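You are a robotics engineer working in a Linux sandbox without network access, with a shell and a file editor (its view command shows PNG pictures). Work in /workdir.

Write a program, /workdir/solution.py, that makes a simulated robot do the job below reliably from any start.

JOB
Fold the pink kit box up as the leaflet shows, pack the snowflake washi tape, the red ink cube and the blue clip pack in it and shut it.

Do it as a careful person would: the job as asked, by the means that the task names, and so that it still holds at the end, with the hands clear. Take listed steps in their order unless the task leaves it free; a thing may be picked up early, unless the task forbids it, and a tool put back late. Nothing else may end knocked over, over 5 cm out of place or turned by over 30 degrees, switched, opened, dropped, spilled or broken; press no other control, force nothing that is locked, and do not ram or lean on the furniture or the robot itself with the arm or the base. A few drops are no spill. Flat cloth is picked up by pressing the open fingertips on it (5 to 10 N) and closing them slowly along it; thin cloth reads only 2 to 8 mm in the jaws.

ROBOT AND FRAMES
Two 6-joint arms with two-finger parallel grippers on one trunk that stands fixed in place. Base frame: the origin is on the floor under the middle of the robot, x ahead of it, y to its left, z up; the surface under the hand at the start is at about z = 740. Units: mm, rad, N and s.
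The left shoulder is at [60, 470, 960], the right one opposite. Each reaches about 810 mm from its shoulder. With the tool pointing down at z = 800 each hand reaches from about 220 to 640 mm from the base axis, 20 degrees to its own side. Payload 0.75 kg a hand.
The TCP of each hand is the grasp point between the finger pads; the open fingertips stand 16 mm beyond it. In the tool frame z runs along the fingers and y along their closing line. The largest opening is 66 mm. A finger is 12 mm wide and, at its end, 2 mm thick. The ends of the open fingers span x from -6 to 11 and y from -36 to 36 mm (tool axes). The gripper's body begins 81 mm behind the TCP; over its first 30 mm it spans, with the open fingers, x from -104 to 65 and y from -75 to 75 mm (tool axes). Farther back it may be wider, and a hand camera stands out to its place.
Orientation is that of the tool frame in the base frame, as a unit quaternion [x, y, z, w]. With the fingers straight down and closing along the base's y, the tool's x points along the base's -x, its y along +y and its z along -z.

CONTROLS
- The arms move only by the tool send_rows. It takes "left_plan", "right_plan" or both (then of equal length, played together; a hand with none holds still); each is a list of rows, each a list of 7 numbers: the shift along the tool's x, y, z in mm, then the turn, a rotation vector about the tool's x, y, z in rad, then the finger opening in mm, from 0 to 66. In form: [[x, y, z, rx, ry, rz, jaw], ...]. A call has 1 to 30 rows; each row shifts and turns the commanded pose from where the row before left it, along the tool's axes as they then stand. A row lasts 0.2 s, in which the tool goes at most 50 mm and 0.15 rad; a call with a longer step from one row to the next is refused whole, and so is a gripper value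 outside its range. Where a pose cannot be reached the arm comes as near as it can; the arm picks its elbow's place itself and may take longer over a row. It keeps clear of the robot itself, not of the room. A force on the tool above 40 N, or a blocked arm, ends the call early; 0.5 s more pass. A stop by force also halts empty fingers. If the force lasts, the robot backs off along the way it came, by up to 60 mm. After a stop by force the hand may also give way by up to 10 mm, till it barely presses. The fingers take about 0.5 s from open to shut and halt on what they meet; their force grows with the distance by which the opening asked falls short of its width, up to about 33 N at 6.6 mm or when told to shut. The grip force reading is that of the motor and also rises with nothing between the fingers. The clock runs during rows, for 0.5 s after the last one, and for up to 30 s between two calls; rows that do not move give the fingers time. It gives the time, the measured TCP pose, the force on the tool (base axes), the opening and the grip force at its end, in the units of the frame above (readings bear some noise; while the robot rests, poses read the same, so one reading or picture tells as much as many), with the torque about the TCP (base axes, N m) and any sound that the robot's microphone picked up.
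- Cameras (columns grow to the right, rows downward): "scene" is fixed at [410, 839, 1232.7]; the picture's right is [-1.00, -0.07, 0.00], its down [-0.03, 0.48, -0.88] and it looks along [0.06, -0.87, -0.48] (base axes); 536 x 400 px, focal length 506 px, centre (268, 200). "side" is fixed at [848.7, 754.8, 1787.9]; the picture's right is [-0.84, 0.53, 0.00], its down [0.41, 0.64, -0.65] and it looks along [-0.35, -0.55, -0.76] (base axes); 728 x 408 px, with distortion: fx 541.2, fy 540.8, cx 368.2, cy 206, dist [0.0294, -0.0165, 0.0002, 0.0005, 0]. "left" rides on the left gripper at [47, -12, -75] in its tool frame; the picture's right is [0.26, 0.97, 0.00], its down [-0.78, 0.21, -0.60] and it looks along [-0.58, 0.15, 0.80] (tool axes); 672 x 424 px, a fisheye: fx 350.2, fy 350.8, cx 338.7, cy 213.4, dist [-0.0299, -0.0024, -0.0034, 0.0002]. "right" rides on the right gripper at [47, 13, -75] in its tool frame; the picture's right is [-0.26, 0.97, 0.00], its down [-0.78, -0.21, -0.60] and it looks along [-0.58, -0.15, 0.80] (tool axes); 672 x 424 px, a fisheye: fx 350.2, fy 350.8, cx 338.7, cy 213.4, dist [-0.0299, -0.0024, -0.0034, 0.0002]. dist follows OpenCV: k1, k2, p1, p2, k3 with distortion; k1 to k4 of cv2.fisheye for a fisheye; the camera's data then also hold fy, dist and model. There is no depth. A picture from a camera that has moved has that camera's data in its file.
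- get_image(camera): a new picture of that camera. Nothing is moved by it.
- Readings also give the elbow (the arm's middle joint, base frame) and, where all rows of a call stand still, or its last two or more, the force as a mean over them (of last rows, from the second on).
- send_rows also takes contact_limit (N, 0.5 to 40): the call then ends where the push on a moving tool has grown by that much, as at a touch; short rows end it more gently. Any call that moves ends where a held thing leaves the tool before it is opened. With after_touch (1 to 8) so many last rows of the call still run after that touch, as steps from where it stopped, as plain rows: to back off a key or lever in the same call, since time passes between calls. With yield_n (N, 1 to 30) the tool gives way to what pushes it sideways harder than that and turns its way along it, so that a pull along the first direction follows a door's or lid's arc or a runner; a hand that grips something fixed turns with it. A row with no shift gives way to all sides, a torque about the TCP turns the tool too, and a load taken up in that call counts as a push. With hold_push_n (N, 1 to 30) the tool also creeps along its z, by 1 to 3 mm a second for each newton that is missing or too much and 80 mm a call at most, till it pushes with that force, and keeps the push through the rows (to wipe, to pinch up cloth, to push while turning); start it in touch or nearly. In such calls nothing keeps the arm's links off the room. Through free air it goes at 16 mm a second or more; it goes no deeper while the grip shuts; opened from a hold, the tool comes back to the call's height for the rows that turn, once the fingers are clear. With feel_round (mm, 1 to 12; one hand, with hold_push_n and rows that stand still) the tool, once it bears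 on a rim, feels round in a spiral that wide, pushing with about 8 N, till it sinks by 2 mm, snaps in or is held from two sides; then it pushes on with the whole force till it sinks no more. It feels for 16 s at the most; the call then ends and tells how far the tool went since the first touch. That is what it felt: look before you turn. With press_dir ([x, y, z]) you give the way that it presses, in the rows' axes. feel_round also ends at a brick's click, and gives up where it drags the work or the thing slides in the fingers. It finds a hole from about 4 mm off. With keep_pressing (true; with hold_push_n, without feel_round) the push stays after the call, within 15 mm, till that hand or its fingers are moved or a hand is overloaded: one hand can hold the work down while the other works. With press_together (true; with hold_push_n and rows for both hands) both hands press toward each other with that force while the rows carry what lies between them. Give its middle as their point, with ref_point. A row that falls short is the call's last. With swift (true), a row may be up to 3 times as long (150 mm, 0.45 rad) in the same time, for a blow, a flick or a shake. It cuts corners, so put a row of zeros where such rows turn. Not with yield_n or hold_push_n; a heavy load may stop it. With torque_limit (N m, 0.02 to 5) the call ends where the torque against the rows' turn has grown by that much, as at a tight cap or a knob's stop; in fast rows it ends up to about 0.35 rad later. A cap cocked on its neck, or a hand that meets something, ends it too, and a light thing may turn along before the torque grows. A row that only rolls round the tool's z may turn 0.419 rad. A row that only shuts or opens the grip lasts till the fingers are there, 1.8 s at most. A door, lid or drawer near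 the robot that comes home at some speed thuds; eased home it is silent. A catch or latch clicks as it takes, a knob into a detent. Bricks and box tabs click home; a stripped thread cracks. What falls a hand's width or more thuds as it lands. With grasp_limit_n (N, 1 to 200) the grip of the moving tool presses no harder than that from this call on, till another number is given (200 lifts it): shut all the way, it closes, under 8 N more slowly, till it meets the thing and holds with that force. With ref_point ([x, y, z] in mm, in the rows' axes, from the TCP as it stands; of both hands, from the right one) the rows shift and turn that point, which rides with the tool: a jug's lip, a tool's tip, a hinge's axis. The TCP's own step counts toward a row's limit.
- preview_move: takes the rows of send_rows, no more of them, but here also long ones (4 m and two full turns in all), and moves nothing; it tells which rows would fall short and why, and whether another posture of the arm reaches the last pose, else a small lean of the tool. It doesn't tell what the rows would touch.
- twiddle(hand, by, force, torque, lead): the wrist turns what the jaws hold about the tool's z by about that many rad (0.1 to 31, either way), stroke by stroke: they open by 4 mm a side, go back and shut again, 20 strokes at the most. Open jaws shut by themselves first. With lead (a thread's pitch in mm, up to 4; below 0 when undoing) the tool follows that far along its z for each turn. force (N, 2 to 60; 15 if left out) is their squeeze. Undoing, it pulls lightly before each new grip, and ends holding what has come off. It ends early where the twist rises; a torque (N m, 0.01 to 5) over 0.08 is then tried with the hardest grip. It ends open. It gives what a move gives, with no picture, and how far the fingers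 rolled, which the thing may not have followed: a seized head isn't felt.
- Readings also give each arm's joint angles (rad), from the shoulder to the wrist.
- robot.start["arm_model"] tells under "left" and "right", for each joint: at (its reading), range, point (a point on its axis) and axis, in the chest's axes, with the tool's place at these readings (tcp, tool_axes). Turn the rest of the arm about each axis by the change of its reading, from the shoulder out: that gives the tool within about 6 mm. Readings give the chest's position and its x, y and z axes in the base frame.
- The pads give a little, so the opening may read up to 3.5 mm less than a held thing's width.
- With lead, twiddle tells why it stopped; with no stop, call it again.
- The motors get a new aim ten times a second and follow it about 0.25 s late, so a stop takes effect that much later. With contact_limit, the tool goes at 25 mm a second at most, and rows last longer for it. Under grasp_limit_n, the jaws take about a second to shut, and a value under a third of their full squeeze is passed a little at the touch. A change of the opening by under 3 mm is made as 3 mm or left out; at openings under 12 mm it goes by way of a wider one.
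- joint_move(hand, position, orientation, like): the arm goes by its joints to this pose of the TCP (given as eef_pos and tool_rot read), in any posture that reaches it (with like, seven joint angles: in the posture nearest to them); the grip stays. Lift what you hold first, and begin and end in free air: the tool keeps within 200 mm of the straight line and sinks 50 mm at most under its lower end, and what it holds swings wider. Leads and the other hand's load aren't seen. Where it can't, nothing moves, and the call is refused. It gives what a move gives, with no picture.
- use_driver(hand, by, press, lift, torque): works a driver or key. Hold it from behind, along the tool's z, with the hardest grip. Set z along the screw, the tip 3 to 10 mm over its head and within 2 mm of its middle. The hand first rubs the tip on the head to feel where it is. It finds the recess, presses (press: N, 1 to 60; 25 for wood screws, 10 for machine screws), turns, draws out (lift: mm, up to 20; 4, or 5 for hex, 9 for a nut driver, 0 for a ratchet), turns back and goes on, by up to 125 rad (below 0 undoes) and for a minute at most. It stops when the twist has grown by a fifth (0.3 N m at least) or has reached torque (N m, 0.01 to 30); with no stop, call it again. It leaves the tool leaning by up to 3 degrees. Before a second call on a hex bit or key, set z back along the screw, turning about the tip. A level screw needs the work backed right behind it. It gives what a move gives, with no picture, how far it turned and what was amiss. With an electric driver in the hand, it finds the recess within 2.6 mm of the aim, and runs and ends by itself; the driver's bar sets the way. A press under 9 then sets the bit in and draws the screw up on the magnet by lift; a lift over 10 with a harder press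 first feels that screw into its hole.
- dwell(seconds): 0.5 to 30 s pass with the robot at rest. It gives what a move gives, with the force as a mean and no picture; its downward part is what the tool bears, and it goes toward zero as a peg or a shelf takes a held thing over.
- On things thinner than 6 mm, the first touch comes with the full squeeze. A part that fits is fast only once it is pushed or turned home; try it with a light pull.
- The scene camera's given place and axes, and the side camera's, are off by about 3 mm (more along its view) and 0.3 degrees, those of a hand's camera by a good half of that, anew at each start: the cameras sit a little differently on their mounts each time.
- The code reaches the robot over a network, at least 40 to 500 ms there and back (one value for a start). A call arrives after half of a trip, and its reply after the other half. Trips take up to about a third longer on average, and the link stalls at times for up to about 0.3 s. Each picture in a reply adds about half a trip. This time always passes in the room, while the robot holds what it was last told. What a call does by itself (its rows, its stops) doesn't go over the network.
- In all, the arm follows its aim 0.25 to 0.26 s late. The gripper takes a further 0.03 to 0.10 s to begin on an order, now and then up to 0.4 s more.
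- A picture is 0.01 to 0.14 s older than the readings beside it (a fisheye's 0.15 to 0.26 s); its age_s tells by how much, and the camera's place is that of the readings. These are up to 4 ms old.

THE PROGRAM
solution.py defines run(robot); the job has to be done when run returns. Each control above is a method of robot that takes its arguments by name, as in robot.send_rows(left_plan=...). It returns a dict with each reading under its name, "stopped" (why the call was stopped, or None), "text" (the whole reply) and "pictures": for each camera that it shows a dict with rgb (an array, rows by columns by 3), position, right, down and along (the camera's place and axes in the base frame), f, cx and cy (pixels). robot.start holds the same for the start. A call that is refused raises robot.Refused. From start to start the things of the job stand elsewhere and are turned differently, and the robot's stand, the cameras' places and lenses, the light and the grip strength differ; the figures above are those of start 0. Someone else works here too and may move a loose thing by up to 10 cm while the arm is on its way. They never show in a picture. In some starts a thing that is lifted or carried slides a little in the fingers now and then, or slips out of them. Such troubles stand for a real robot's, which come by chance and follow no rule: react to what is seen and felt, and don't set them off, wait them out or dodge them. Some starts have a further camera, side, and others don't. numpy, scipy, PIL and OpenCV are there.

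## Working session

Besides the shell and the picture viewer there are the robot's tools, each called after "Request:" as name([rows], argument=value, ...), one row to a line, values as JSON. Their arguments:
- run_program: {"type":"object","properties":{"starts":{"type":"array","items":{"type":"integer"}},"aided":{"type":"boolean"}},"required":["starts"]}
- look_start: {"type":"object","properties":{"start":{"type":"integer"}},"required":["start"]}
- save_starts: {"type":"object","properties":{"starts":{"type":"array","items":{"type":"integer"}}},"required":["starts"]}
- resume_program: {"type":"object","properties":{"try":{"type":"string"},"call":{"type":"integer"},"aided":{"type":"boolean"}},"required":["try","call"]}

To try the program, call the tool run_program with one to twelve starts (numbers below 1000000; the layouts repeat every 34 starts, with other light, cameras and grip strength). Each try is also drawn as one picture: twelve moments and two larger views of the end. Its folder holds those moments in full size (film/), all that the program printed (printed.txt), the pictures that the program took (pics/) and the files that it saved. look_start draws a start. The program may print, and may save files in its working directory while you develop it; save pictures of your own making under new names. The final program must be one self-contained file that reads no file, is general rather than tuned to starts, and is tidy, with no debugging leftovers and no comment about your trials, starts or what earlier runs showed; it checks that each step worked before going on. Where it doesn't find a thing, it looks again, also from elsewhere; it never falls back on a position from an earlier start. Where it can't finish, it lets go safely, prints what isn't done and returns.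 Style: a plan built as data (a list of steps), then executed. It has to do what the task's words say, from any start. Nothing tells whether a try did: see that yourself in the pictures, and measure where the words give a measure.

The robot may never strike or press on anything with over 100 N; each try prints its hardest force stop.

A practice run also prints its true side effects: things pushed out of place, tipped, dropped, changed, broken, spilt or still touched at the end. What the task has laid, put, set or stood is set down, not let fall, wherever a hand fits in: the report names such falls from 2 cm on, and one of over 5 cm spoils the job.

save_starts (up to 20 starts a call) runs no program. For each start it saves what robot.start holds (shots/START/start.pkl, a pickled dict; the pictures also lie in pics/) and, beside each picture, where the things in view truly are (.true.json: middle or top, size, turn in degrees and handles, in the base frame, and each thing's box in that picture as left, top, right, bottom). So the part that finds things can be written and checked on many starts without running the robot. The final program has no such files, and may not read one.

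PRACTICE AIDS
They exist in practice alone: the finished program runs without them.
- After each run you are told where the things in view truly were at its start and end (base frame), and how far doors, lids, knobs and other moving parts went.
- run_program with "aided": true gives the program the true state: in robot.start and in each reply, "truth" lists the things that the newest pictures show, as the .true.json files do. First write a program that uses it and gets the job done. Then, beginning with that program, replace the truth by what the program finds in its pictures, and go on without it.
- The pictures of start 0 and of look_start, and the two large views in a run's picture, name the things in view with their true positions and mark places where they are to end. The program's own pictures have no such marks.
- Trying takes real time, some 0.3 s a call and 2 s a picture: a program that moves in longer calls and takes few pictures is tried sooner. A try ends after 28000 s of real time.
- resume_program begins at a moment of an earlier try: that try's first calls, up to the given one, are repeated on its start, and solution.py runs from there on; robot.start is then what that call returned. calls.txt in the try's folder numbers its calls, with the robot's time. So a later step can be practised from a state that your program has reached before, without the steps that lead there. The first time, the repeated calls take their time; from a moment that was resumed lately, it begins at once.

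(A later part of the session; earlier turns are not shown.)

```bash
cd /workdir; cat src/a_kin.py src/b_box.py
```

```text
"""Folds the pink kit box as its leaflet shows, packs the three goods and shuts the lid."""

import re
from dataclasses import dataclass, field, replace
from typing import Callable

import cv2
import numpy as np
from scipy.spatial.transform import Rotation

UP = np.array([0.0, 0.0, 1.0])
TABLE = 740.0


def unit(v):
    v = np.asarray(v, float)
    return v / (np.linalg.norm(v, axis=-1, keepdims=True) + 1e-12)


def turn(v):
    return Rotation.from_rotvec(v).as_matrix()


def rotvec(R):
    return Rotation.from_matrix(R).as_rotvec()


def ry(a):
    c, s = np.cos(a), np.sin(a)
    return np.array([[c, 0, s], [0, 1, 0], [-s, 0, c]])


def rz(a):
    c, s = np.cos(a), np.sin(a)
    return np.array([[c, -s, 0], [s, c, 0], [0, 0, 1]])


def wrap(a):
    return (a + np.pi) % (2 * np.pi) - np.pi


def sin(degrees):
    return np.sin(np.radians(degrees))


def cos(degrees):
    return np.cos(np.radians(degrees))


# ---------------------------------------------------------------- The arms' geometry

HANDS = ("left", "right")
UPPER_ARM, UPPER_BEND, FOREARM, HAND = 305.8, 0.1962, 300.0, 199.8
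SHOULDER = {"left": np.array([60.0, 470.0, 960.0]), "right": np.array([60.0, -470.0, 960.0])}
MIRROR = {"left": -1.0, "right": 1.0}
JOINT_LOW = np.array([-2.9, -1.7, 0.36, -2.9, 0.2, -3.04])
JOINT_HIGH = np.array([2.9, 1.19, 3.0, 2.9, 2.14, 3.04])
TIPS = np.array([4.5, 0.0, 16.0])
WIDE = 66.0


def forward(hand, q):
    """The place of the point between the fingertips, and the tool's axes."""
    m = MIRROR[hand]
    base = rz(m * q[0])
    elbow = SHOULDER[hand] + base @ ry(q[1] + UPPER_BEND)[:, 2] * UPPER_ARM
    fore = base @ ry(q[1] + q[2])
    R = fore @ rz(m * q[3]) @ ry(q[4]) @ rz(m * q[5])
    return elbow + fore[:, 2] * FOREARM + R @ (TIPS + UP * HAND), R


def inverse(hand, p, R):
    """The joint angles for a pose of the fingertips; beyond reach the arm is left stretched."""
    m = MIRROR[hand]
    w = p - R @ (TIPS + UP * HAND) - SHOULDER[hand]
    azimuth = np.arctan2(w[1], w[0])
    c = min(1.0, (w @ w - UPPER_ARM ** 2 - FOREARM ** 2) / (2 * UPPER_ARM * FOREARM))
    bend = np.arccos(c)
    lift = np.arctan2(np.hypot(w[0], w[1]), w[2]) - np.arctan2(FOREARM * np.sin(bend), UPPER_ARM + FOREARM * c)
    M = (rz(azimuth) @ ry(lift + bend)).T @ R
    return np.array([m * azimuth, lift - UPPER_BEND, bend + UPPER_BEND, m * np.arctan2(M[1, 2], M[0, 2]),
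                     np.arccos(np.clip(M[2, 2], -1, 1)), m * np.arctan2(M[2, 1], -M[2, 0])])


def jacobian(hand, q, point):
    """For each joint's turn, the shift of a point that rides with the tool, and the tool's turn."""
    m = MIRROR[hand]
    base = rz(m * q[0])
    elbow = SHOULDER[hand] + base @ ry(q[1] + UPPER_BEND)[:, 2] * UPPER_ARM
    fore = base @ ry(q[1] + q[2])
    wrist = elbow + fore[:, 2] * FOREARM
    rolled = fore @ rz(m * q[3])
    axes = np.array([m * UP, base[:, 1], base[:, 1], m * fore[:, 2], rolled[:, 1], m * (rolled @ ry(q[4]))[:, 2]])
    pivots = np.array([SHOULDER[hand]] * 2 + [elbow] + [wrist] * 3)
    return np.vstack([np.cross(axes, point - pivots).T, axes.T])


def tool_axes(pointing, closing):
    z = unit(pointing)
    y = unit(closing - z * (z @ closing))
    return np.column_stack([np.cross(y, z), y, z])
# ---------------------------------------------------------------- The box

CARD = 3.0


def mirrored(points):
    return [(-x, y) for x, y in points]


def symmetric(half):
    return half + mirrored(half)[::-1]


def both_sides(name, parent, hinge, outward, outline):
    own = lambda side, text: text if text in ("base", "lid") else f"{side} {text}"
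    return {own("right", name): (own("right", parent), hinge, outward, outline),
            own("left", name): (own("left", parent), mirrored([hinge])[0], mirrored([outward])[0],
                                mirrored(outline)[::-1])}


# The flat blank, x to the box's right and y toward its lid: parent, a point of the crease, the way from the
# crease out over the panel, and the outline, counter-clockwise.
PANELS = {
    "base": (None, (0, 0), (0, 1), symmetric([(77, -67), (77, 67)])),
    **both_sides("side", "base", (76.5, 0), (1, 0), [(76.5, -64.4), (123.8, -64.4), (123.8, 64.4), (76.5, 64.4)]),
    **both_sides("front ear", "side", (100, -63.2), (0, -1),
                 [(79.7, -123.2), (111.6, -123.2), (122, -101), (122, -63.2), (79.7, -63.2)]),
    **both_sides("back ear", "side", (100, 63.2), (0, 1),
                 [(79.8, 63.2), (122, 63.2), (122, 97.5), (111.2, 118.1), (79.8, 118.1)]),
    "front wall": ("base", (0, -66.5), (0, -1), symmetric([(77, -114.8), (77, -66.5)])),
    "wall top": ("front wall", (0, -113.6), (0, -1), symmetric([(73.8, -121), (73.8, -113.6)])),
    "inner wall": ("wall top", (0, -120.3), (0, -1), symmetric([(71, -164.8), (73.8, -120.3)])),
    "back wall": ("base", (0, 66.5), (0, 1), symmetric([(77, 66.5), (77, 114.9)])),
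    "lid": ("back wall", (0, 113.4), (0, 1), symmetric([(73.4, 113.4), (73.4, 237.7)])),
    **both_sides("lid wing", "lid", (72, 175), (1, 0),
                 [(72, 119.7), (85, 123.4), (96, 134.5), (105, 148.5), (111.7, 162), (111.7, 215), (72, 231)]),
    "lid flap": ("lid", (0, 236.2), (0, 1), symmetric([(68, 236.2), (56, 276)])),
}
HINGES = [name for name in PANELS if name != "base"]


def lineage(name):
    return [] if name == "base" else lineage(PANELS[name][0]) + [name]


def outline_samples(spacing=4.0):
    """Points round each panel's outline: its number, place, outward normal and whether it is a cut edge."""
    rows = []
    for i, (name, (_, hinge, outward, outline)) in enumerate(PANELS.items()):
        creases = [(h, o) for n, (parent, h, o, _) in PANELS.items() if parent == name or (n == name and parent)]
        for a, b in zip(np.array(outline), np.roll(outline, -1, 0)):
            count = max(1, int(np.linalg.norm(b - a) / spacing))
            along = unit(b - a)
            for p in a + (b - a) * (np.arange(count)[:, None] + 0.5) / count:
                cut = all(abs((p - h) @ o) > 1.6 or abs(along @ o) > 0.1 for h, o in creases)
                tab = name == "inner wall" and p[1] < -164 and 22 < abs(p[0]) < 62
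                if not tab:
                    rows.append([i, *p, along[1], -along[0], cut])
    rows = np.array(rows, float)
    flat = np.zeros((len(rows), 1))
    return rows[:, 0].astype(int), np.c_[rows[:, 1:3], flat], np.c_[rows[:, 3:5], flat], rows[:, 5] > 0


EDGE_PANEL, EDGE_POINT, EDGE_NORMAL, EDGE_CUT = outline_samples()
MOVED_BY = np.array([[hinge in lineage(name) for hinge in HINGES] for name in PANELS])


def panel_frames(place, angles):
    """For each panel, the turn and shift that take the flat blank's middle plane to the base frame."""
    frames = {"base": (rz(place[2]), np.array([place[0], place[1], TABLE + CARD / 2]))}
    for name in HINGES:
        parent, hinge, outward, _ = PANELS[name]
        R, t = frames[parent]
        fold = turn(np.array([outward[1], -outward[0], 0.0]) * np.radians(angles[name]))
        h = np.array([*hinge, 0.0])
        frames[name] = (R @ fold, t + R @ (h - fold @ h))
    return frames


def card_hits(frames, eye, rays):
    """How far each ray goes till it meets each panel's face; infinite where it misses."""
    reach = np.full((len(PANELS), len(rays)), np.inf)
    for i, (name, (R, t)) in enumerate(frames.items()):
        o, d = (eye - t) @ R, rays @ R
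        far = (np.sign(o[2]) * CARD / 2 - o[2]) / np.where(abs(d[:, 2]) < 1e-9, 1e-9, d[:, 2])
        p = o[:2] + d[:, :2] * far[:, None]
        a = np.array(PANELS[name][3], float)
        e = np.roll(a, -1, 0) - a
        inside = (e[:, 0] * (p[:, 1:] - a[:, 1]) - e[:, 1] * (p[:, :1] - a[:, 0]) >= 0).all(1)
        reach[i] = np.where(inside & (far > 0), far, np.inf)
    return reach


def visible_edges(frames, eye):
    """The outline points that should show as an edge of pink: their numbers, places and outward normals."""
    R = np.array([f[0] for f in frames.values()])[EDGE_PANEL]
    t = np.array([f[1] for f in frames.values()])[EDGE_PANEL]
    p = np.einsum("nij,nj->ni", R, EDGE_POINT) + t
    out = np.einsum("nij,nj->ni", R, EDGE_NORMAL)
    view = unit(eye - p)
    facing = (R[:, :, 2] * view).sum(1)
    p += R[:, :, 2] * np.sign(facing)[:, None] * CARD / 2
    distance = np.linalg.norm(p - eye, axis=1)
    rim = EDGE_CUT & ((out * view).sum(1) > 0.5)
    across = out - R[:, :, 2] * (np.sign(facing) * rim)[:, None]
    across = unit(across - view * (across * view).sum(1)[:, None])
    seen, within, beyond = (card_hits(frames, eye, unit(p + shift - eye)).min(0) for shift in (-0.5 * out, -2 * across, 3.5 * across))
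    keep = (seen > distance - 2.5) & np.where(rim, np.isfinite(within) & (beyond > distance + 4), (abs(facing) > 0.12) & np.isinf(beyond))
    return np.flatnonzero(keep), p[keep], np.cross(R[:, :, 2], out)[keep], across[keep]


# ---------------------------------------------------------------- The goods and their board

@dataclass
class Thing:
    """An upright block or roll, known by its pixels' log ratios of red and of blue to green."""
    size: tuple
    tint: Callable
    round: bool = False

    def outline(self, place, z):
        angles = np.arange(0, 360, 20)
        corners = np.c_[cos(angles), sin(angles)] if self.round else np.array([(1, 1), (-1, 1), (-1, -1), (1, -1)])
        return np.insert(corners * self.size[:2] / 2, 2, 0, 1) @ rz(place[2]).T + [*place[:2], z]

    def margin(self, place, points):
        """How far points lie within the outline; below 0 outside it."""
        local = (np.asarray(points)[..., :2] - place[:2]) @ rz(place[2])[:2, :2]
        return (np.array(self.size[:2]) / 2 - abs(local)).min(-1)


BOARD = "board"
THINGS = {BOARD: Thing((120, 240, 8), lambda red, blue: (blue < -0.09) & (red > -0.06) & (red < 0.35) & (red - blue > 0.12)),
          "washi tape": Thing((42, 42, 19), lambda red, blue: (red < -0.14) & (red + blue < -0.3), round=True),
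          "ink cube": Thing((34, 34, 19), lambda red, blue: red > 0.68),
          "clip pack": Thing((30, 50, 19), lambda red, blue: (blue - red > 0.27) & (blue > 0.14) & (red < 0.0))}
# Where the goods go in the box, and the direction in which the fingers close on them there.
SLOTS = {"washi tape": (-34, 2, 90), "clip pack": (26, -13, 90), "ink cube": (24, 29, 0)}
GOODS = list(SLOTS)
```

```bash
cd /workdir; cat src/c_see.py
```

```text
# ---------------------------------------------------------------- Pictures

class View:
    """One picture with its camera, whose place and axes can be corrected."""

    def __init__(self, camera, picture):
        self.camera, self.data = camera, picture
        self.rgb = np.asarray(picture["rgb"], np.uint8)
        axes = np.column_stack([picture[k] for k in ("right", "down", "along")])
        self.given = np.array(picture["position"], float), Rotation.from_matrix(axes).as_matrix()
        self.eye, self.axes = self.given
        self.focal = np.array([picture["f"], picture.get("fy", picture["f"])], float)
        self.centre = np.array([picture["cx"], picture["cy"]], float)
        self.smooth = cv2.GaussianBlur(self.rgb.astype(np.float32), (0, 0), 0.7)
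        r, g, b = self.smooth.transpose(2, 0, 1)
        hue = (r + 0.7 * b - 1.7 * g) / (r + 25)
        neutral = np.median(np.r_[hue[(hue < 0.1) & (g > 110)], 0.0])
        washed_out = np.interp(np.minimum(r, b), (244, 253), (1, 0.15))
        self.hue = (hue - np.clip(neutral + 0.1, 0.06, 0.17) * washed_out).astype(np.float32)
        self.pink, self.bright = self.hue * (r + 25), np.maximum(r, g)
        dark = (self.bright < 75) & (self.hue < 0.12) | (self.bright < 45)
        dark = cv2.morphologyEx(dark.astype(np.uint8), cv2.MORPH_OPEN, np.ones((7, 7), np.uint8))
        self.hidden = cv2.dilate(dark, np.ones((7, 7), np.uint8)).astype(np.float32)
        self.card = ((self.hue > 0) & (g > 0.4 * r) & (r > 0.9 * b)).astype(np.float32)
        grey = (self.hue < 0) & (g > 110) & (self.smooth.max(2) < 250)
        ratios = np.log((r + 8) / (g + 8)), np.log((b + 8) / (g + 8))
        self.ratios = [ratio - np.float32(np.clip(np.percentile(np.r_[ratio[grey], 0], share), -0.12, 0.06))
                       for ratio, share in zip(ratios, (40, 60))]

    def project(self, points):
        c = (np.asarray(points, float) - self.eye) @ self.axes
        k = self.data.get("dist")
        if self.data.get("model") == "fisheye":
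            r = np.hypot(c[..., 0], c[..., 1]) + 1e-9
            a = np.arctan2(r, c[..., 2])
            bent = a * np.polyval([*k[::-1], 1], np.minimum(a * a, 1.7))
            return c[..., :2] * (bent / r)[..., None] * self.focal + self.centre
        xy = c[..., :2] / np.maximum(c[..., 2:], 1.0)
        if k is not None:
            x, y = np.clip(xy[..., 0], -1, 1), np.clip(xy[..., 1], -1, 1)
            r2 = x * x + y * y
            xy = xy * np.polyval([k[4], k[1], k[0], 1], r2)[..., None] + np.stack(
                [2 * k[2] * x * y + k[3] * (r2 + 2 * x * x), k[2] * (r2 + 2 * y * y) + 2 * k[3] * x * y], -1)
        return xy * self.focal + self.centre

    def sample(self, layer, pixels, outside=0.0):
        pixels = np.clip(pixels, -1e4, 1e4).astype(np.float32)
        return cv2.remap(layer, pixels[..., 0], pixels[..., 1], cv2.INTER_LINEAR, borderValue=outside)

    def hide(self, points):
        """Leaves out the part of the picture that some points enclose."""
        cv2.fillPoly(self.hidden, [cv2.convexHull(np.clip(self.project(points), -4000, 4000).astype(np.int32))], 1.0)

    def cross_lines(self, points, along, across, span):
        """Lines of pixels across edges, and how far each edge moves on its line as its point moves."""
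        uv = self.project(points)
        tangent = unit(self.project(points + along) - uv)
        normal = np.c_[tangent[:, 1], -tangent[:, 0]]
        normal *= np.sign((normal * (self.project(points + across) - uv)).sum(1))[:, None]
        gradient = np.stack([((self.project(points + 0.1 * e) - uv) * normal).sum(1) * 10 for e in np.eye(3)], 1)
        return uv[:, None] + normal[:, None] * np.arange(-span - 2, span + 3)[:, None], gradient

    def card_edges(self, frames, span):
        """Finds the card's edges near where they are expected: the outline points' numbers and places, the
        misses in pixels, their gradients, and how many points were in plain view."""
        index, points, along, across = visible_edges(frames, self.eye)
        if not len(index):
            return index, points, np.zeros(0), points, 0
        lines, gradient = self.cross_lines(points, along, across, span)
        pink, clear = self.sample(self.pink, lines), self.sample(self.hidden, lines, 1.0) == 0
        usable = clear[:, 2:-2] & (self.sample(self.hue, lines)[:, :-4] > 0)
        miss, strength = steepest_drop(pink, usable / (np.maximum(pink[:, 1:-3], 0) + 25))
        found = strength > 0.17
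        return index[found], points[found], miss[found], gradient[found], int(clear[:, span + 2].sum())

    def silhouette(self, frames):
        mask = np.zeros(self.card.shape, np.uint8)
        for i, (R, t) in enumerate(frames.values()):
            outline = self.project(EDGE_POINT[EDGE_PANEL == i] @ R.T + t)
            cv2.fillPoly(mask, [np.clip(outline, -4000, 4000).round().astype(np.int32)], 1)
        return mask

    def agreement(self, frames):
        """Pink pixels that the box would cover, less the others that it would cover."""
        return float((self.silhouette(frames) * (1 - self.hidden) * (2 * self.card - 1)).sum())


def steepest_drop(profiles, weight):
    """Where each profile drops most, preferring its middle: pixels from the middle, and the weighted drop."""
    drop = profiles[:, :-2] - profiles[:, 2:]
    span = drop.shape[1] // 2 - 1
    steps = np.arange(-span, span + 1)
    score = drop[:, 1:-1] * weight * np.exp(-0.5 * (steps / span) ** 2)
    rows, best = np.arange(len(score)), score.argmax(1)
    a, b, c = (drop[rows, best + i] for i in range(3))
    return steps[best] + np.clip(0.5 * (a - c) / np.minimum(a - 2 * b + c, -1e-6), -1, 1), score[rows, best]


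def search_box(views, states, near, reach, yaws):
    """The place within reach of a point, and the one of some states of folding, that best cover the pink in the views."""
    step, half = 4, 75
    x, y = np.meshgrid(np.arange(60, 860, step), np.arange(-560, 760, step), indexing="ij")
    grid = np.stack([x, y, np.full(x.shape, TABLE + CARD)], -1)
    unlikely = np.maximum(np.hypot(x - near[0], y - near[1]) - reach, 0) + np.maximum(abs(x - 405) - 185, 0)
    maps = []
    for view in views:
        pixels = view.project(grid)
        seen = (1 - view.sample(view.hidden, pixels, 1.0)) * (2 * view.sample(view.card, pixels) - 1)
        maps.append(np.pad(seen, half))
    best = (-np.inf, None, None)
    for number, angles in enumerate(states):
        for yaw in yaws:
            frames, score = panel_frames((*near, yaw), angles), -40 * unlikely
            for view, seen in zip(views, maps):
                shadow = np.zeros((2 * half + 1,) * 2, np.float32)
                for name, (R, t) in frames.items():
                    rays = np.insert(np.array(PANELS[name][3], float), 2, 0, 1) @ R.T + t - view.eye
                    cast = view.eye + rays * ((TABLE + CARD - view.eye[2]) / np.minimum(rays[:, 2:], -20))
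                    cv2.fillPoly(shadow, [((cast[:, :2] - near) / step + half).round()[:, ::-1].astype(np.int32)], 1)
                score = score + cv2.matchTemplate(seen, shadow, cv2.TM_CCORR)
            i, j = np.unravel_index(score.argmax(), score.shape)
            best = max(best, (score[i, j], (*grid[i, j, :2], wrap(yaw)), number))
    return best[1:]


def match_thing(view, thing, floor, near, span, step):
    """The place within a span where a thing's outline best meets its colour and edges of colour in a view,
    and how well it does."""
    top, half = floor + thing.size[2], int((np.hypot(*thing.size[:2]) / 2 + 3 * thing.size[2]) / step)
    ticks = np.arange(-half - span // step, half + span // step + 1) * step
    grid = np.stack([*np.meshgrid(near[0] + ticks, near[1] + ticks, indexing="ij"), np.full((len(ticks),) * 2, top)], -1)
    pixels = view.project(grid)
    on_table = (grid[..., 0] > 190) & (grid[..., 0] < 640) & (grid[..., 1] > -520)
    tint = view.sample(thing.tint(*view.ratios).astype(np.float32), pixels) * on_table
    colour = cv2.GaussianBlur(view.sample(np.dstack([*view.ratios, 0.2 * np.log(view.bright + 8)]), pixels), (0, 0), 1.0)
    in_view = cv2.erode(view.sample(np.ones_like(view.bright), pixels), np.ones((7, 7), np.uint8))
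    edges = (np.minimum(np.linalg.norm(np.gradient(colour, axis=(0, 1)), axis=(0, 3)) / 0.12, 1) * in_view).astype(np.float32)
    fits = []
    for yaw in [0.0] if thing.round else np.arange(0, np.pi, 2 * step / max(thing.size)):
        rays = np.vstack([thing.outline((*near[:2], yaw), z) for z in (floor, top)]) - view.eye
        cast = view.eye + rays * ((top - view.eye[2]) / np.minimum(rays[:, 2:], -20))
        hull = cv2.convexHull((((cast[:, :2] - near[:2]) / step + half) * 16).round()[:, ::-1].astype(np.int32))
        face, rim, ring = np.zeros((3, 2 * half + 1, 2 * half + 1), np.uint8)
        cv2.fillPoly(face, [hull], 255, cv2.LINE_AA, 4)
        cv2.polylines(rim, [hull], True, 255, 1, cv2.LINE_AA, 4)
        cv2.polylines(ring, [hull], True, 255, max(5, min(thing.size[:2]) // 3 // step), cv2.LINE_AA, 4)
        within, edged, around = (cv2.matchTemplate(layer, (mask / mask.sum()).astype(np.float32), cv2.TM_CCORR)
                                 for layer, mask in ((tint, face), (edges, rim), (tint, ring * (face == 0))))
        score = np.sqrt(np.maximum(within - around, 0)) * (0.2 + edged)
        i, j = np.unravel_index(score.argmax(), score.shape)
        fits.append((score[i, j], (*grid[i + half, j + half, :2], yaw)))
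    score, place = max(fits)
    return np.array(place), score


# ---------------------------------------------------------------- What is known of the box and the arms

OFFSETS = {"left": slice(0, 6), "right": slice(12, 18)}
MOUNT = {"left": slice(6, 12), "right": slice(18, 24)}
PLACE, FOLDS, JITTER = slice(24, 27), slice(27, 41), slice(41, 47)
ARM_DOUBT = np.r_[np.radians([2.5, 1, 1, 4, 1.5, 4]), [2.0] * 3, np.radians([0.2] * 3)]
FINGER_EDGES = [((0.5, 16.0), (8.0, 16.0), (0, 1)), ((-1.1, 14.5), (-4.5, -4.0), (-1, 0))]


class Belief:
    """A Kalman filter over the joints' offsets, the hand cameras' mounts, the box's place and its folds."""

    def __init__(self, mounts):
        self.mounts = mounts
        self.x = np.zeros(FOLDS.stop)
        self.x[PLACE] = 400, 180, 0
        self.P = np.diag(np.r_[ARM_DOUBT, ARM_DOUBT, 10, 10, 0.1, [0.3] * len(HINGES)] ** 2)

    @property
    def place(self):
        return self.x[PLACE].copy()

    @property
    def angles(self):
        return dict(zip(HINGES, self.x[FOLDS]))

    def frames(self, x=None):
        x = self.x if x is None else x
        return panel_frames(x[PLACE], dict(zip(HINGES, x[FOLDS])))

    def reset(self, i, value, doubt):
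        self.x[i] = value
        self.P[i, :] = self.P[:, i] = 0
        self.P[i, i] = doubt ** 2

    def expect_place(self, place, doubt):
        for i, (value, sd) in enumerate(zip(place, (doubt, doubt, doubt / 120))):
            self.reset(PLACE.start + i, value, sd)

    def loosen_place(self, doubt):
        self.P[PLACE, PLACE] += np.diag([doubt, doubt, doubt / 120]) ** 2

    def expect_fold(self, name, angle, doubt):
        self.reset(FOLDS.start + HINGES.index(name), angle, doubt)

    def expect_folds(self, angles, doubt):
        for name, angle in angles.items():
            self.expect_fold(name, angle, doubt)

    def aim(self, view, x=None):
        """Corrects the view's camera, and gives its shift and turn for each element of the state."""
        x = np.r_[self.x, np.zeros(6)] if x is None else x
        twist = np.zeros((6, len(x)))
        twist[:, JITTER] = np.eye(6)
        eye, axes = view.given
        if view.camera in HANDS:
            hand = view.camera
            shift, held = self.mounts[hand]
            R = axes @ held.T
            q = inverse(hand, eye - R @ shift, R) + x[OFFSETS[hand]]
            p, R = forward(hand, q)
            eye, axes = p + R @ (shift + x[MOUNT[hand]][:3]), R @ turn(x[MOUNT[hand]][3:]) @ held
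            twist[:, OFFSETS[hand]] = jacobian(hand, q, eye)
            twist[:, MOUNT[hand]] = np.kron(np.eye(2), R)
        view.eye, view.axes = eye + x[JITTER][:3], turn(x[JITTER][3:]) @ axes
        return twist

    def measure_mount(self, view, opening):
        """Corrects a hand camera's mount by where its picture shows the fingers."""
        hand = view.camera
        ends = [(np.array([a[0], s * opening / 2, a[1]]), np.array([b[0], s * opening / 2, b[1]]), [n[0], 0, n[1]])
                for a, b, n in FINGER_EDGES for s in (-1, 1)]
        points = np.concatenate([np.linspace(a, b, 8) for a, b, _ in ends]) - TIPS
        along = np.repeat([unit(b - a) for a, b, _ in ends], 8, 0)
        across = np.repeat([n for _, _, n in ends], 8, 0)
        shift, view.axes = self.mounts[hand]
        prior, error = np.eye(3) / 4, np.zeros(3)
        for span in (22, 14, 8, 4, 4):
            view.eye = shift + error
            lines, gradient = view.cross_lines(points, along, across, span)
            bright = view.sample(view.bright, lines)
            miss, strength = steepest_drop(-bright, bright[:, :-4] < 100)
            weight = (strength > 12) / (1 + (4 * miss / span) ** 2) / 8
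            information = gradient.T @ (gradient * weight[:, None]) + prior
            error += np.linalg.solve(information, -gradient.T @ (weight * miss) - prior @ error)
        seen = ((strength > 12) & (abs(miss) < 1.5)).reshape(4, 8).mean(1).min() > 0.6
        if seen:
            for i in range(3):
                self.reset(MOUNT[hand].start + i, error[i], 0.5)
        return seen

    def fit(self, view, start, spans):
        """Fits the state to the card's edges in a view: the state, its information, and how many of the
        points in plain view lie on an edge, of how many."""
        jitter = (0.8, 0.15) if view.camera in HANDS else (4.0, 0.35)
        prior = np.zeros((JITTER.stop,) * 2)
        prior[:FOLDS.stop, :FOLDS.stop] = np.linalg.inv(self.P)
        prior[JITTER, JITTER] = np.diag(np.repeat([jitter[0], np.radians(jitter[1])], 3) ** -2.0)
        mean, x = np.r_[self.x, np.zeros(6)], np.r_[start, np.zeros(6)]
        for span in spans:
            twist, frames = self.aim(view, x), self.frames(x)
            index, points, miss, gradient, clear = view.card_edges(frames, span)
            J = -np.c_[gradient, np.cross(points - view.eye, gradient)] @ twist
            J[:, PLACE] = np.c_[gradient[:, :2], np.cross(points - frames["base"][1], gradient)[:, 2]]
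            for k, name in enumerate(HINGES):
                (R, t), (_, hinge, outward, _) = frames[name], PANELS[name]
                motion = np.cross(R @ [outward[1], -outward[0], 0], points - R @ [*hinge, 0] - t)
                J[:, FOLDS.start + k] = np.radians((motion * gradient).sum(1)) * MOVED_BY[EDGE_PANEL[index], k]
            scale, change = np.maximum(max(0.8, span / 4), 0.5 * np.linalg.norm(gradient, axis=1)), np.zeros(len(x))
            for _ in range(4):
                weight = 0.15 / (scale ** 2 + (miss - J @ change) ** 2)
                information = prior + J.T @ (J * weight[:, None])
                change = np.linalg.solve(information, J.T @ (weight * miss) + prior @ (mean - x))
            x = x + change
        self.surprise = (x - mean) @ prior @ (x - mean)
        return x, information, int((abs(miss) < np.maximum(1.5, np.linalg.norm(gradient, axis=1))).sum()), clear

    def update(self, view, guesses=({},)):
        """Takes in a view, starting from the best of some guesses at folds; tells whether the box fitted."""
        if view.camera in HANDS:
            drift = np.arange(len(self.x))[OFFSETS[view.camera]]
            self.P[drift, drift] += np.radians([0.06, 0.04, 0.04, 0.1, 0.1, 0.1]) ** 2
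        before, fits = (self.x.copy(), self.P.copy()), []
        for guess in guesses:
            self.x, self.P = before[0].copy(), before[1].copy()
            self.expect_folds(guess, 12)
            x, information, good, clear = self.fit(view, self.x, (48, 40, 32, 24, 18, 12, 8, 5, 4, 4))
            self.aim(view, x)
            fits.append((view.agreement(self.frames(x)) + 60 * (2 * good - clear), x, information, good, clear))
        _, x, information, good, clear = max(fits, key=lambda fit: fit[0])
        self.quality = good, clear
        if good < max(25, 0.6 * clear):
            self.x, self.P = before
            self.aim(view)
            return False
        self.x, self.P = x[:FOLDS.stop], np.linalg.inv(information)[:FOLDS.stop, :FOLDS.stop]
        self.aim(view, x)
        return True
```

```bash
cd /workdir; cat src/d_move.py src/e_room.py
```

```text
# ---------------------------------------------------------------- Moving the arms

ROW_TIME = 0.2
STIFFNESS = np.array([75.0, 270, 260, 52, 120, 24])
# How far each joint rests behind its command: by its load, by friction, by friction that grows with the load, and else.
LAG = np.array([[0, 48, 36, 50, 50, 0], [4.5, 2.5, 3, 2, 2.5, 4.5], [0, 22, 17, 15, 15, 0], [0] * 6]).T / 1000
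LAG_DOUBT = np.array([[0, 15, 20, 60, 60, 0], [2, 2, 2, 1.5, 1.5, 2], [0, 8, 8, 0, 0, 0], [2] * 6]).T / 1000


class Trouble(Exception):
    """A step did not go as planned."""


@dataclass
class Way:
    """A pose of the point between the fingertips, the opening asked, and a push that the hand makes at a point."""
    p: np.ndarray
    R: np.ndarray
    jaw: float = WIDE
    push: np.ndarray = field(default_factory=lambda: np.zeros(3))
    lever: np.ndarray = field(default_factory=lambda: np.zeros(3))

    def moved(self, shift, **changes):
        return replace(self, **{"p": self.p + shift, "push": np.zeros(3), **changes})

    def toward(self, other, share):
        mix = lambda a, b: a + (b - a) * share
        return Way(mix(self.p, other.p), self.R @ turn(rotvec(self.R.T @ other.R) * share), mix(self.jaw, other.jaw),
                   mix(self.push, other.push), mix(self.lever, other.lever))


def strain(hand, ways):
    """How far a run of poses goes beyond the joints' comfortable ranges (below 0 if it stays within them)."""
    q = np.array([inverse(hand, way.p, way.R) for way in ways])
    jumps = abs(np.diff(q, axis=0)).max(initial=0) - 2.5
    return max((JOINT_LOW - q).max(), (q - JOINT_HIGH).max(), jumps)


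def swing(hand, start, end, ease):
    """Ways one row apart along a straight line of the joints, if asked easing off at its end."""
    a, b = inverse(hand, start.p, start.R), inverse(hand, end.p, end.R)
    poses = [forward(hand, q) for q in np.linspace(a, b, 13)]
    n = int(np.ceil(12 * max(max(np.linalg.norm(p1 - p0) / 40, np.linalg.norm(rotvec(R0.T @ R1)) / 0.135)
                             for (p0, R0), (p1, R1) in zip(poses, poses[1:])) - 0.01))
    shares = np.r_[np.arange(1, n), n - 0.4, n - 0.1, n] / n if ease and n else np.arange(1, n + 1) / n
    return [Way(*forward(hand, a + (b - a) * share), end.jaw) for share in shares] or [end] * ease


class Arm:
    """Turns poses into rows, allowing for the joints' offsets, sag, friction and give."""

    def __init__(self, hand, belief, reply):
        self.hand, self.belief = hand, belief
        self.lag = LAG.copy()
        self.lag_doubt = np.array([np.diag(d ** 2) for d in LAG_DOUBT])
        self.sense = np.zeros(6)
        self.read(reply)
        self.aim = Way(*self.pose)
        self.lose_command(keep_aim=False)

    def read(self, reply):
        self.q = np.delete(reply[f"{self.hand}_joint angles"], 2)
        self.force = np.array(reply[f"{self.hand}_wrist_force"])
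        self.opening = reply[f"{self.hand}_opening"]

    def lose_command(self, keep_aim):
        """After a stop the command is where the tool then was; unless it leans on something it has sagged since."""
        sag = 0.5 * (self.aim.push[2] > -10)
        if not keep_aim:
            self.q_aim, self.aim = self.q.copy(), Way(*self.pose, float(np.clip(self.opening, 0, WIDE)))
        self.assume_command(self.q + sag * self.lag[:, 0] * self.lag_terms()[:, 0])
        self.in_doubt = True

    def assume_command(self, q):
        p, R = forward(self.hand, q)
        self.command, self.q_command, self.in_doubt = (p - R @ TIPS, R), q, False

    @property
    def offsets(self):
        return self.belief.x[OFFSETS[self.hand]]

    @property
    def pose(self):
        return forward(self.hand, self.q + self.offsets)

    def lag_terms(self):
        p, R = forward(self.hand, self.q_aim)
        load = jacobian(self.hand, self.q_aim, p - 166 * R[:, 2])[2] / 1000
        return np.c_[load, self.sense, self.sense * abs(load), np.ones(6)]

    def give(self, way, q):
        return jacobian(self.hand, q, way.p + way.lever)[:3].T @ way.push / 1000 / STIFFNESS

    def rows_to(self, way):
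        q = inverse(self.hand, way.p, way.R)
        give = self.give(way, q)
        change = q - self.offsets - self.q_aim + 0.3 * (give - self.give(self.aim, q))
        self.sense = np.clip(self.sense + change / 0.002, -1, 1)
        self.aim, self.q_aim = way, q - self.offsets
        self.q_command = self.q_aim + (self.lag * self.lag_terms()).sum(1) + give
        p, R = forward(self.hand, self.q_command)
        (p0, R0), self.command = self.command, (p - R @ TIPS, R)
        shift, spin = self.command[0] - p0, rotvec(R0.T @ R)
        n = int(max(np.linalg.norm(shift) / 48, np.linalg.norm(spin) / 0.147)) + 1
        jaw = float(np.clip(way.jaw, 0, WIDE))
        return [[*((R0 @ turn(spin * i / n)).T @ shift / n).tolist(), *(spin / n).tolist(), jaw] for i in range(n)]

    def landing(self, way):
        """Ways that bring the hand onto a surface with every joint moving the way that it will have to push."""
        q = inverse(self.hand, way.p, way.R)
        give = self.give(way, q)
        back = give * 4 / np.linalg.norm(jacobian(self.hand, q, way.p)[:3] @ give)
        return [Way(*forward(self.hand, q - back * k), way.jaw) for k in (1, 0.5, 0)] + [way]

    def line(self, ways, speed):
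        """Ways one row apart along straight lines through the given ones."""
        steps, last = [], self.aim
        for way in ways:
            n = 1 + int(max(np.linalg.norm(way.p - last.p) / (speed * ROW_TIME),
                            np.linalg.norm(rotvec(last.R.T @ way.R)) / min(0.13, speed * ROW_TIME / 110),
                            np.linalg.norm(way.push - last.push) / 4.5, abs(way.jaw - last.jaw) / 23))
            steps += [last.toward(way, (i + 1) / n) for i in range(n)]
            last = way
        return steps

    def learn(self):
        """Learns from how far the joints have come to rest off their command in free air."""
        expected = self.q + (self.lag * self.lag_terms()).sum(1)
        if self.in_doubt or abs(self.q_command - expected).max() > 0.04:
            print('   re-anchor', (self.q_command - expected) * 1000)
            return self.assume_command(expected)
        for j, terms in enumerate(self.lag_terms()):
            if abs(self.sense[j]) > 0.9:
                P, miss = self.lag_doubt[j] + np.diag([0, 0, 0, 0.001 ** 2]), self.q_command[j] - expected[j]
                gain = P @ terms / (terms @ P @ terms + 0.002 ** 2 + (miss / 4) ** 2)
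                self.lag[j] += gain * miss
                self.lag_doubt[j] = P - np.outer(gain, terms @ P)


class Body:
    """The robot: both arms, and what their cameras have shown."""

    def __init__(self, robot):
        self.robot, start = robot, robot.start
        mounts = {}
        for hand in HANDS:
            eye, axes = View(hand, start["pictures"][hand]).given
            R = Rotation.from_quat(start[f"{hand}_tool_rot"]).as_matrix()
            mounts[hand] = R.T @ (eye - start[f"{hand}_eef_pos"]) - TIPS, R.T @ axes
        self.belief = Belief(mounts)
        self.arms = {hand: Arm(hand, self.belief, start) for hand in HANDS}
        self.fixed_cameras = [camera for camera in start["pictures"] if camera not in HANDS]
        self.mount_known = {hand: self.belief.measure_mount(View(hand, start["pictures"][hand]), arm.opening)
                            for hand, arm in self.arms.items()}
        self.taken_from = None

    def take(self, reply):
        for arm in self.arms.values():
            arm.read(reply)

    def play(self, steps, free=False, **options):
        """Sends one or both hands through ways that are one row apart; a hand with none keeps its aim. Card that
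        leaves the fingers does not end the move, but a good that does so does."""
        count, rows = max(map(len, steps.values())), []
        ways = {hand: (steps.get(hand, []) + [steps.get(hand, [arm.aim])[-1]] * count)[:count] for hand, arm in self.arms.items()}
        for i in range(count):
            parts = {hand: arm.rows_to(ways[hand][i]) for hand, arm in self.arms.items()}
            for k in range(max(map(len, parts.values()))):
                rows.append((i, {hand: part[k] if k < len(part) else [0.0] * 6 + part[-1][6:] for hand, part in parts.items()}))
        for first in range(0, len(rows), 30):
            call = rows[first:first + 30]
            reply = self.robot.send_rows(**{f"{hand}_plan": [row[hand] for _, row in call] for hand in HANDS}, **options)
            self.take(reply)
            if reply["stopped"]:
                slip = re.search(r"row (\d+).*held thing left", reply["stopped"])
                go_on = bool(slip) and self.taken_from is None
                for arm in self.arms.values():
                    arm.lose_command(keep_aim=go_on)
                if slip:
                    self.taken_from = None
                if not go_on:
                    raise Trouble(f"the move was stopped: {reply['stopped']}")
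                done = call[min(int(slip[1]), len(call)) - 1][0]
                return self.play({hand: rest[min(done + 1, count - 1):] for hand, rest in ways.items()}, **options)
        for hand in steps if free else ():
            self.arms[hand].learn()

    def move(self, hand, *ways, speed=120, **options):
        self.play({hand: self.arms[hand].line(ways, speed)}, **options)

    def jump(self, hand, way):
        """Goes by the robot's own joint move, which also makes the commanded pose known."""
        arm = self.arms[hand]
        q = inverse(hand, way.p, way.R) - arm.offsets
        p, R = forward(hand, q)
        self.take(self.robot.joint_move(hand=hand, position=(p - R @ TIPS).tolist(), like=np.insert(q, 2, 0).tolist(),
                                        orientation=Rotation.from_matrix(R).as_quat().tolist()))
        arm.assume_command(q)
        arm.q_aim, arm.aim, arm.sense = q, replace(way, jaw=arm.aim.jaw), np.zeros(6)

    def wait(self, seconds):
        self.take(self.robot.dwell(seconds=seconds))

    def picture(self, camera):
        view = View(camera, self.robot.get_image(camera=camera)["pictures"][camera])
        if camera in HANDS and not self.mount_known[camera] and self.arms[camera].opening > 55:
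            self.mount_known[camera] = self.belief.measure_mount(view, self.arms[camera].opening)
        self.belief.aim(view)
        return view

    def look(self, camera, guesses=({},)):
        return self.belief.update(self.picture(camera), guesses)
# ---------------------------------------------------------------- Keeping clear

DOWN = tool_axes(-UP, np.array([0.0, 1.0, 0.0]))
PARKED = {"left": Way(np.array([300.0, 400.0, 990.0]), DOWN), "right": Way(np.array([300.0, -400.0, 990.0]), DOWN)}
OTHER = {"left": "right", "right": "left"}
STAND_EDGE, STAND_TOP, TABLE_EDGE, FAR_EDGE, BOARD_LINE = 188.0, 838.0, 240.0, 570.0, -180.0

# The gripper's rail, wrist and camera brackets: from and to along x, half their width, from and to behind the tips.
HAND_BLOCKS = np.array([(-30, 18, 75, 97, 121), (-40, 32, 36, 97, 250), (-108, -30, 22, 91, 156), (20, 55, 22, 80, 105)])
BLOCK_POINTS = np.array([(x, y, -d) for low, high, half, near, far in HAND_BLOCKS
                         for x in np.linspace(low, high, 3) for y in np.linspace(-half, half, 2 + half // 15)
                         for d in np.linspace(near, far, 2 + (far - near) // 40)])
FINGER_POINTS = np.array([(x, y, -d) for d in (0, 15, 30, 48, 75) for y in (0, min(27, 1.5 + 0.51 * d))
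                          for x in (max(-33, -5 - 0.54 * d), min(24, 5 + 0.37 * d))])


def hand_points(way):
    finger = FINGER_POINTS + [0, way.jaw / 2, 0]
    return np.vstack([BLOCK_POINTS, finger, finger * [1, -1, 1]]) @ way.R.T + way.p


def hand_distance(way, points):
    """How near the gripper comes to some points; below 0 if one lies inside it."""
    x, y, z = ((points - way.p) @ way.R).T
    depth, y = -z, abs(y)
    back = y - way.jaw / 2
    parts = [[z, -back, 0.89 * (back - 1.5 - 0.51 * depth), back - 27, depth - 100,
              0.94 * (x - 5 - 0.37 * depth), 0.88 * (-x - 5 - 0.54 * depth), x - 24, -x - 33]]
    parts += [[low - x, x - high, y - half, near - depth, depth - far] for low, high, half, near, far in HAND_BLOCKS]
    return min(np.max(part, 0).min(initial=99) for part in parts)


def face_points(outline):
    """Points spread over a panel's face."""
    a = np.array(outline, float)
    grid = np.stack(np.meshgrid(*(np.arange(low + 6, high, 12) for low, high in zip(a.min(0), a.max(0)))), -1).reshape(-1, 2)
    inside = [cv2.pointPolygonTest(a.astype(np.float32), tuple(p), False) > 0 for p in grid]
    return np.insert(grid[inside], 2, 0, 1)


CARD_POINTS = {name: np.vstack([EDGE_POINT[EDGE_PANEL == i], face_points(PANELS[name][3])]) for i, name in enumerate(PANELS)}


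def card_points(frames, but=()):
    """Points of the card, leaving out some panels and all that hangs on them."""
    return np.concatenate([CARD_POINTS[name] @ R.T + t for name, (R, t) in frames.items() if not set(but) & set(lineage(name))])


def raised_card(frames, but=()):
    points = card_points(frames, but)
    return points[points[:, 2] > TABLE + 12]


def room(hand, ways, card, others=()):
    """The least room, in mm to spare, that a hand has along some poses: to the joints' limits, the table, the
    robot's stand, points of card and the other hand in some poses."""
    spare = min(30.0, -100 * strain(hand, ways))
    theirs = np.concatenate([hand_points(way) for way in others] or [np.zeros((0, 3))])
    for way in ways if spare > 0 else ():
        points = hand_points(way)
        x, z = points[:, 0], points[:, 2]
        spare = min(spare, z[:len(BLOCK_POINTS)].min() - TABLE - 12, np.maximum(x - STAND_EDGE, z - STAND_TOP).min() - 4,
                    (FAR_EDGE + 0.45 * (z - TABLE) - x).min(), 2 * hand_distance(way, card) - 6, hand_distance(way, theirs) - 12)
    return spare - 100 * (strain(hand, ways) > 0)


def passage(hand, steps, card, others):
    """The least room on a route; away from its ends, and between its steps too, the card gets a wider berth."""
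    out = lambda way: min(np.linalg.norm(way.p - end.p) for end in (steps[0], steps[-1]))
    spare = room(hand, [step for step in steps if out(step) > 15] or steps[-1:], card, others)
    for a, b in zip(steps, steps[1:]):
        if spare > -20 and hand_distance(a, card) < 60:
            between = [a.toward(b, share) for share in (0.25, 0.5, 0.75, 1)]
            spare = min([spare] + [hand_distance(way, card) - min(11, out(way) / 6 - 3) for way in between])
    return spare


def climb(hand, way, height):
    """Ways that bring a hand to a height: first straight up, then by the shoulder, which is never out of reach."""
    up = way.moved(UP * max(0.0, TABLE + min(height, 110) - way.p[2]))
    q = inverse(hand, up.p, up.R)
    q[1] -= max(0.0, TABLE + height - up.p[2]) / np.linalg.norm((up.p - SHOULDER[hand])[:2])
    return [up, Way(*forward(hand, q), way.jaw)]


def leaning(azimuth, lean, roll):
    """The tool pointing down, leant toward a side and turned about itself; all in degrees."""
    return turn(np.radians(lean) * np.array([-sin(azimuth), cos(azimuth), 0])) @ rz(np.radians(roll)) @ DOWN


def attitudes(leans, step=30):
    return [(lean, leaning(azimuth, lean, roll)) for lean in leans for azimuth in range(0, 360 if lean else 1, step)
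            for roll in range(0, 360, step)]


def touching(point, R, push):
    """Shut fingertips that press on a level surface."""
    return Way(point + UP * (5 * abs(R[2, 0]) + 1.5 * abs(R[2, 1])), R, 0.0, np.asarray(push, float))
```

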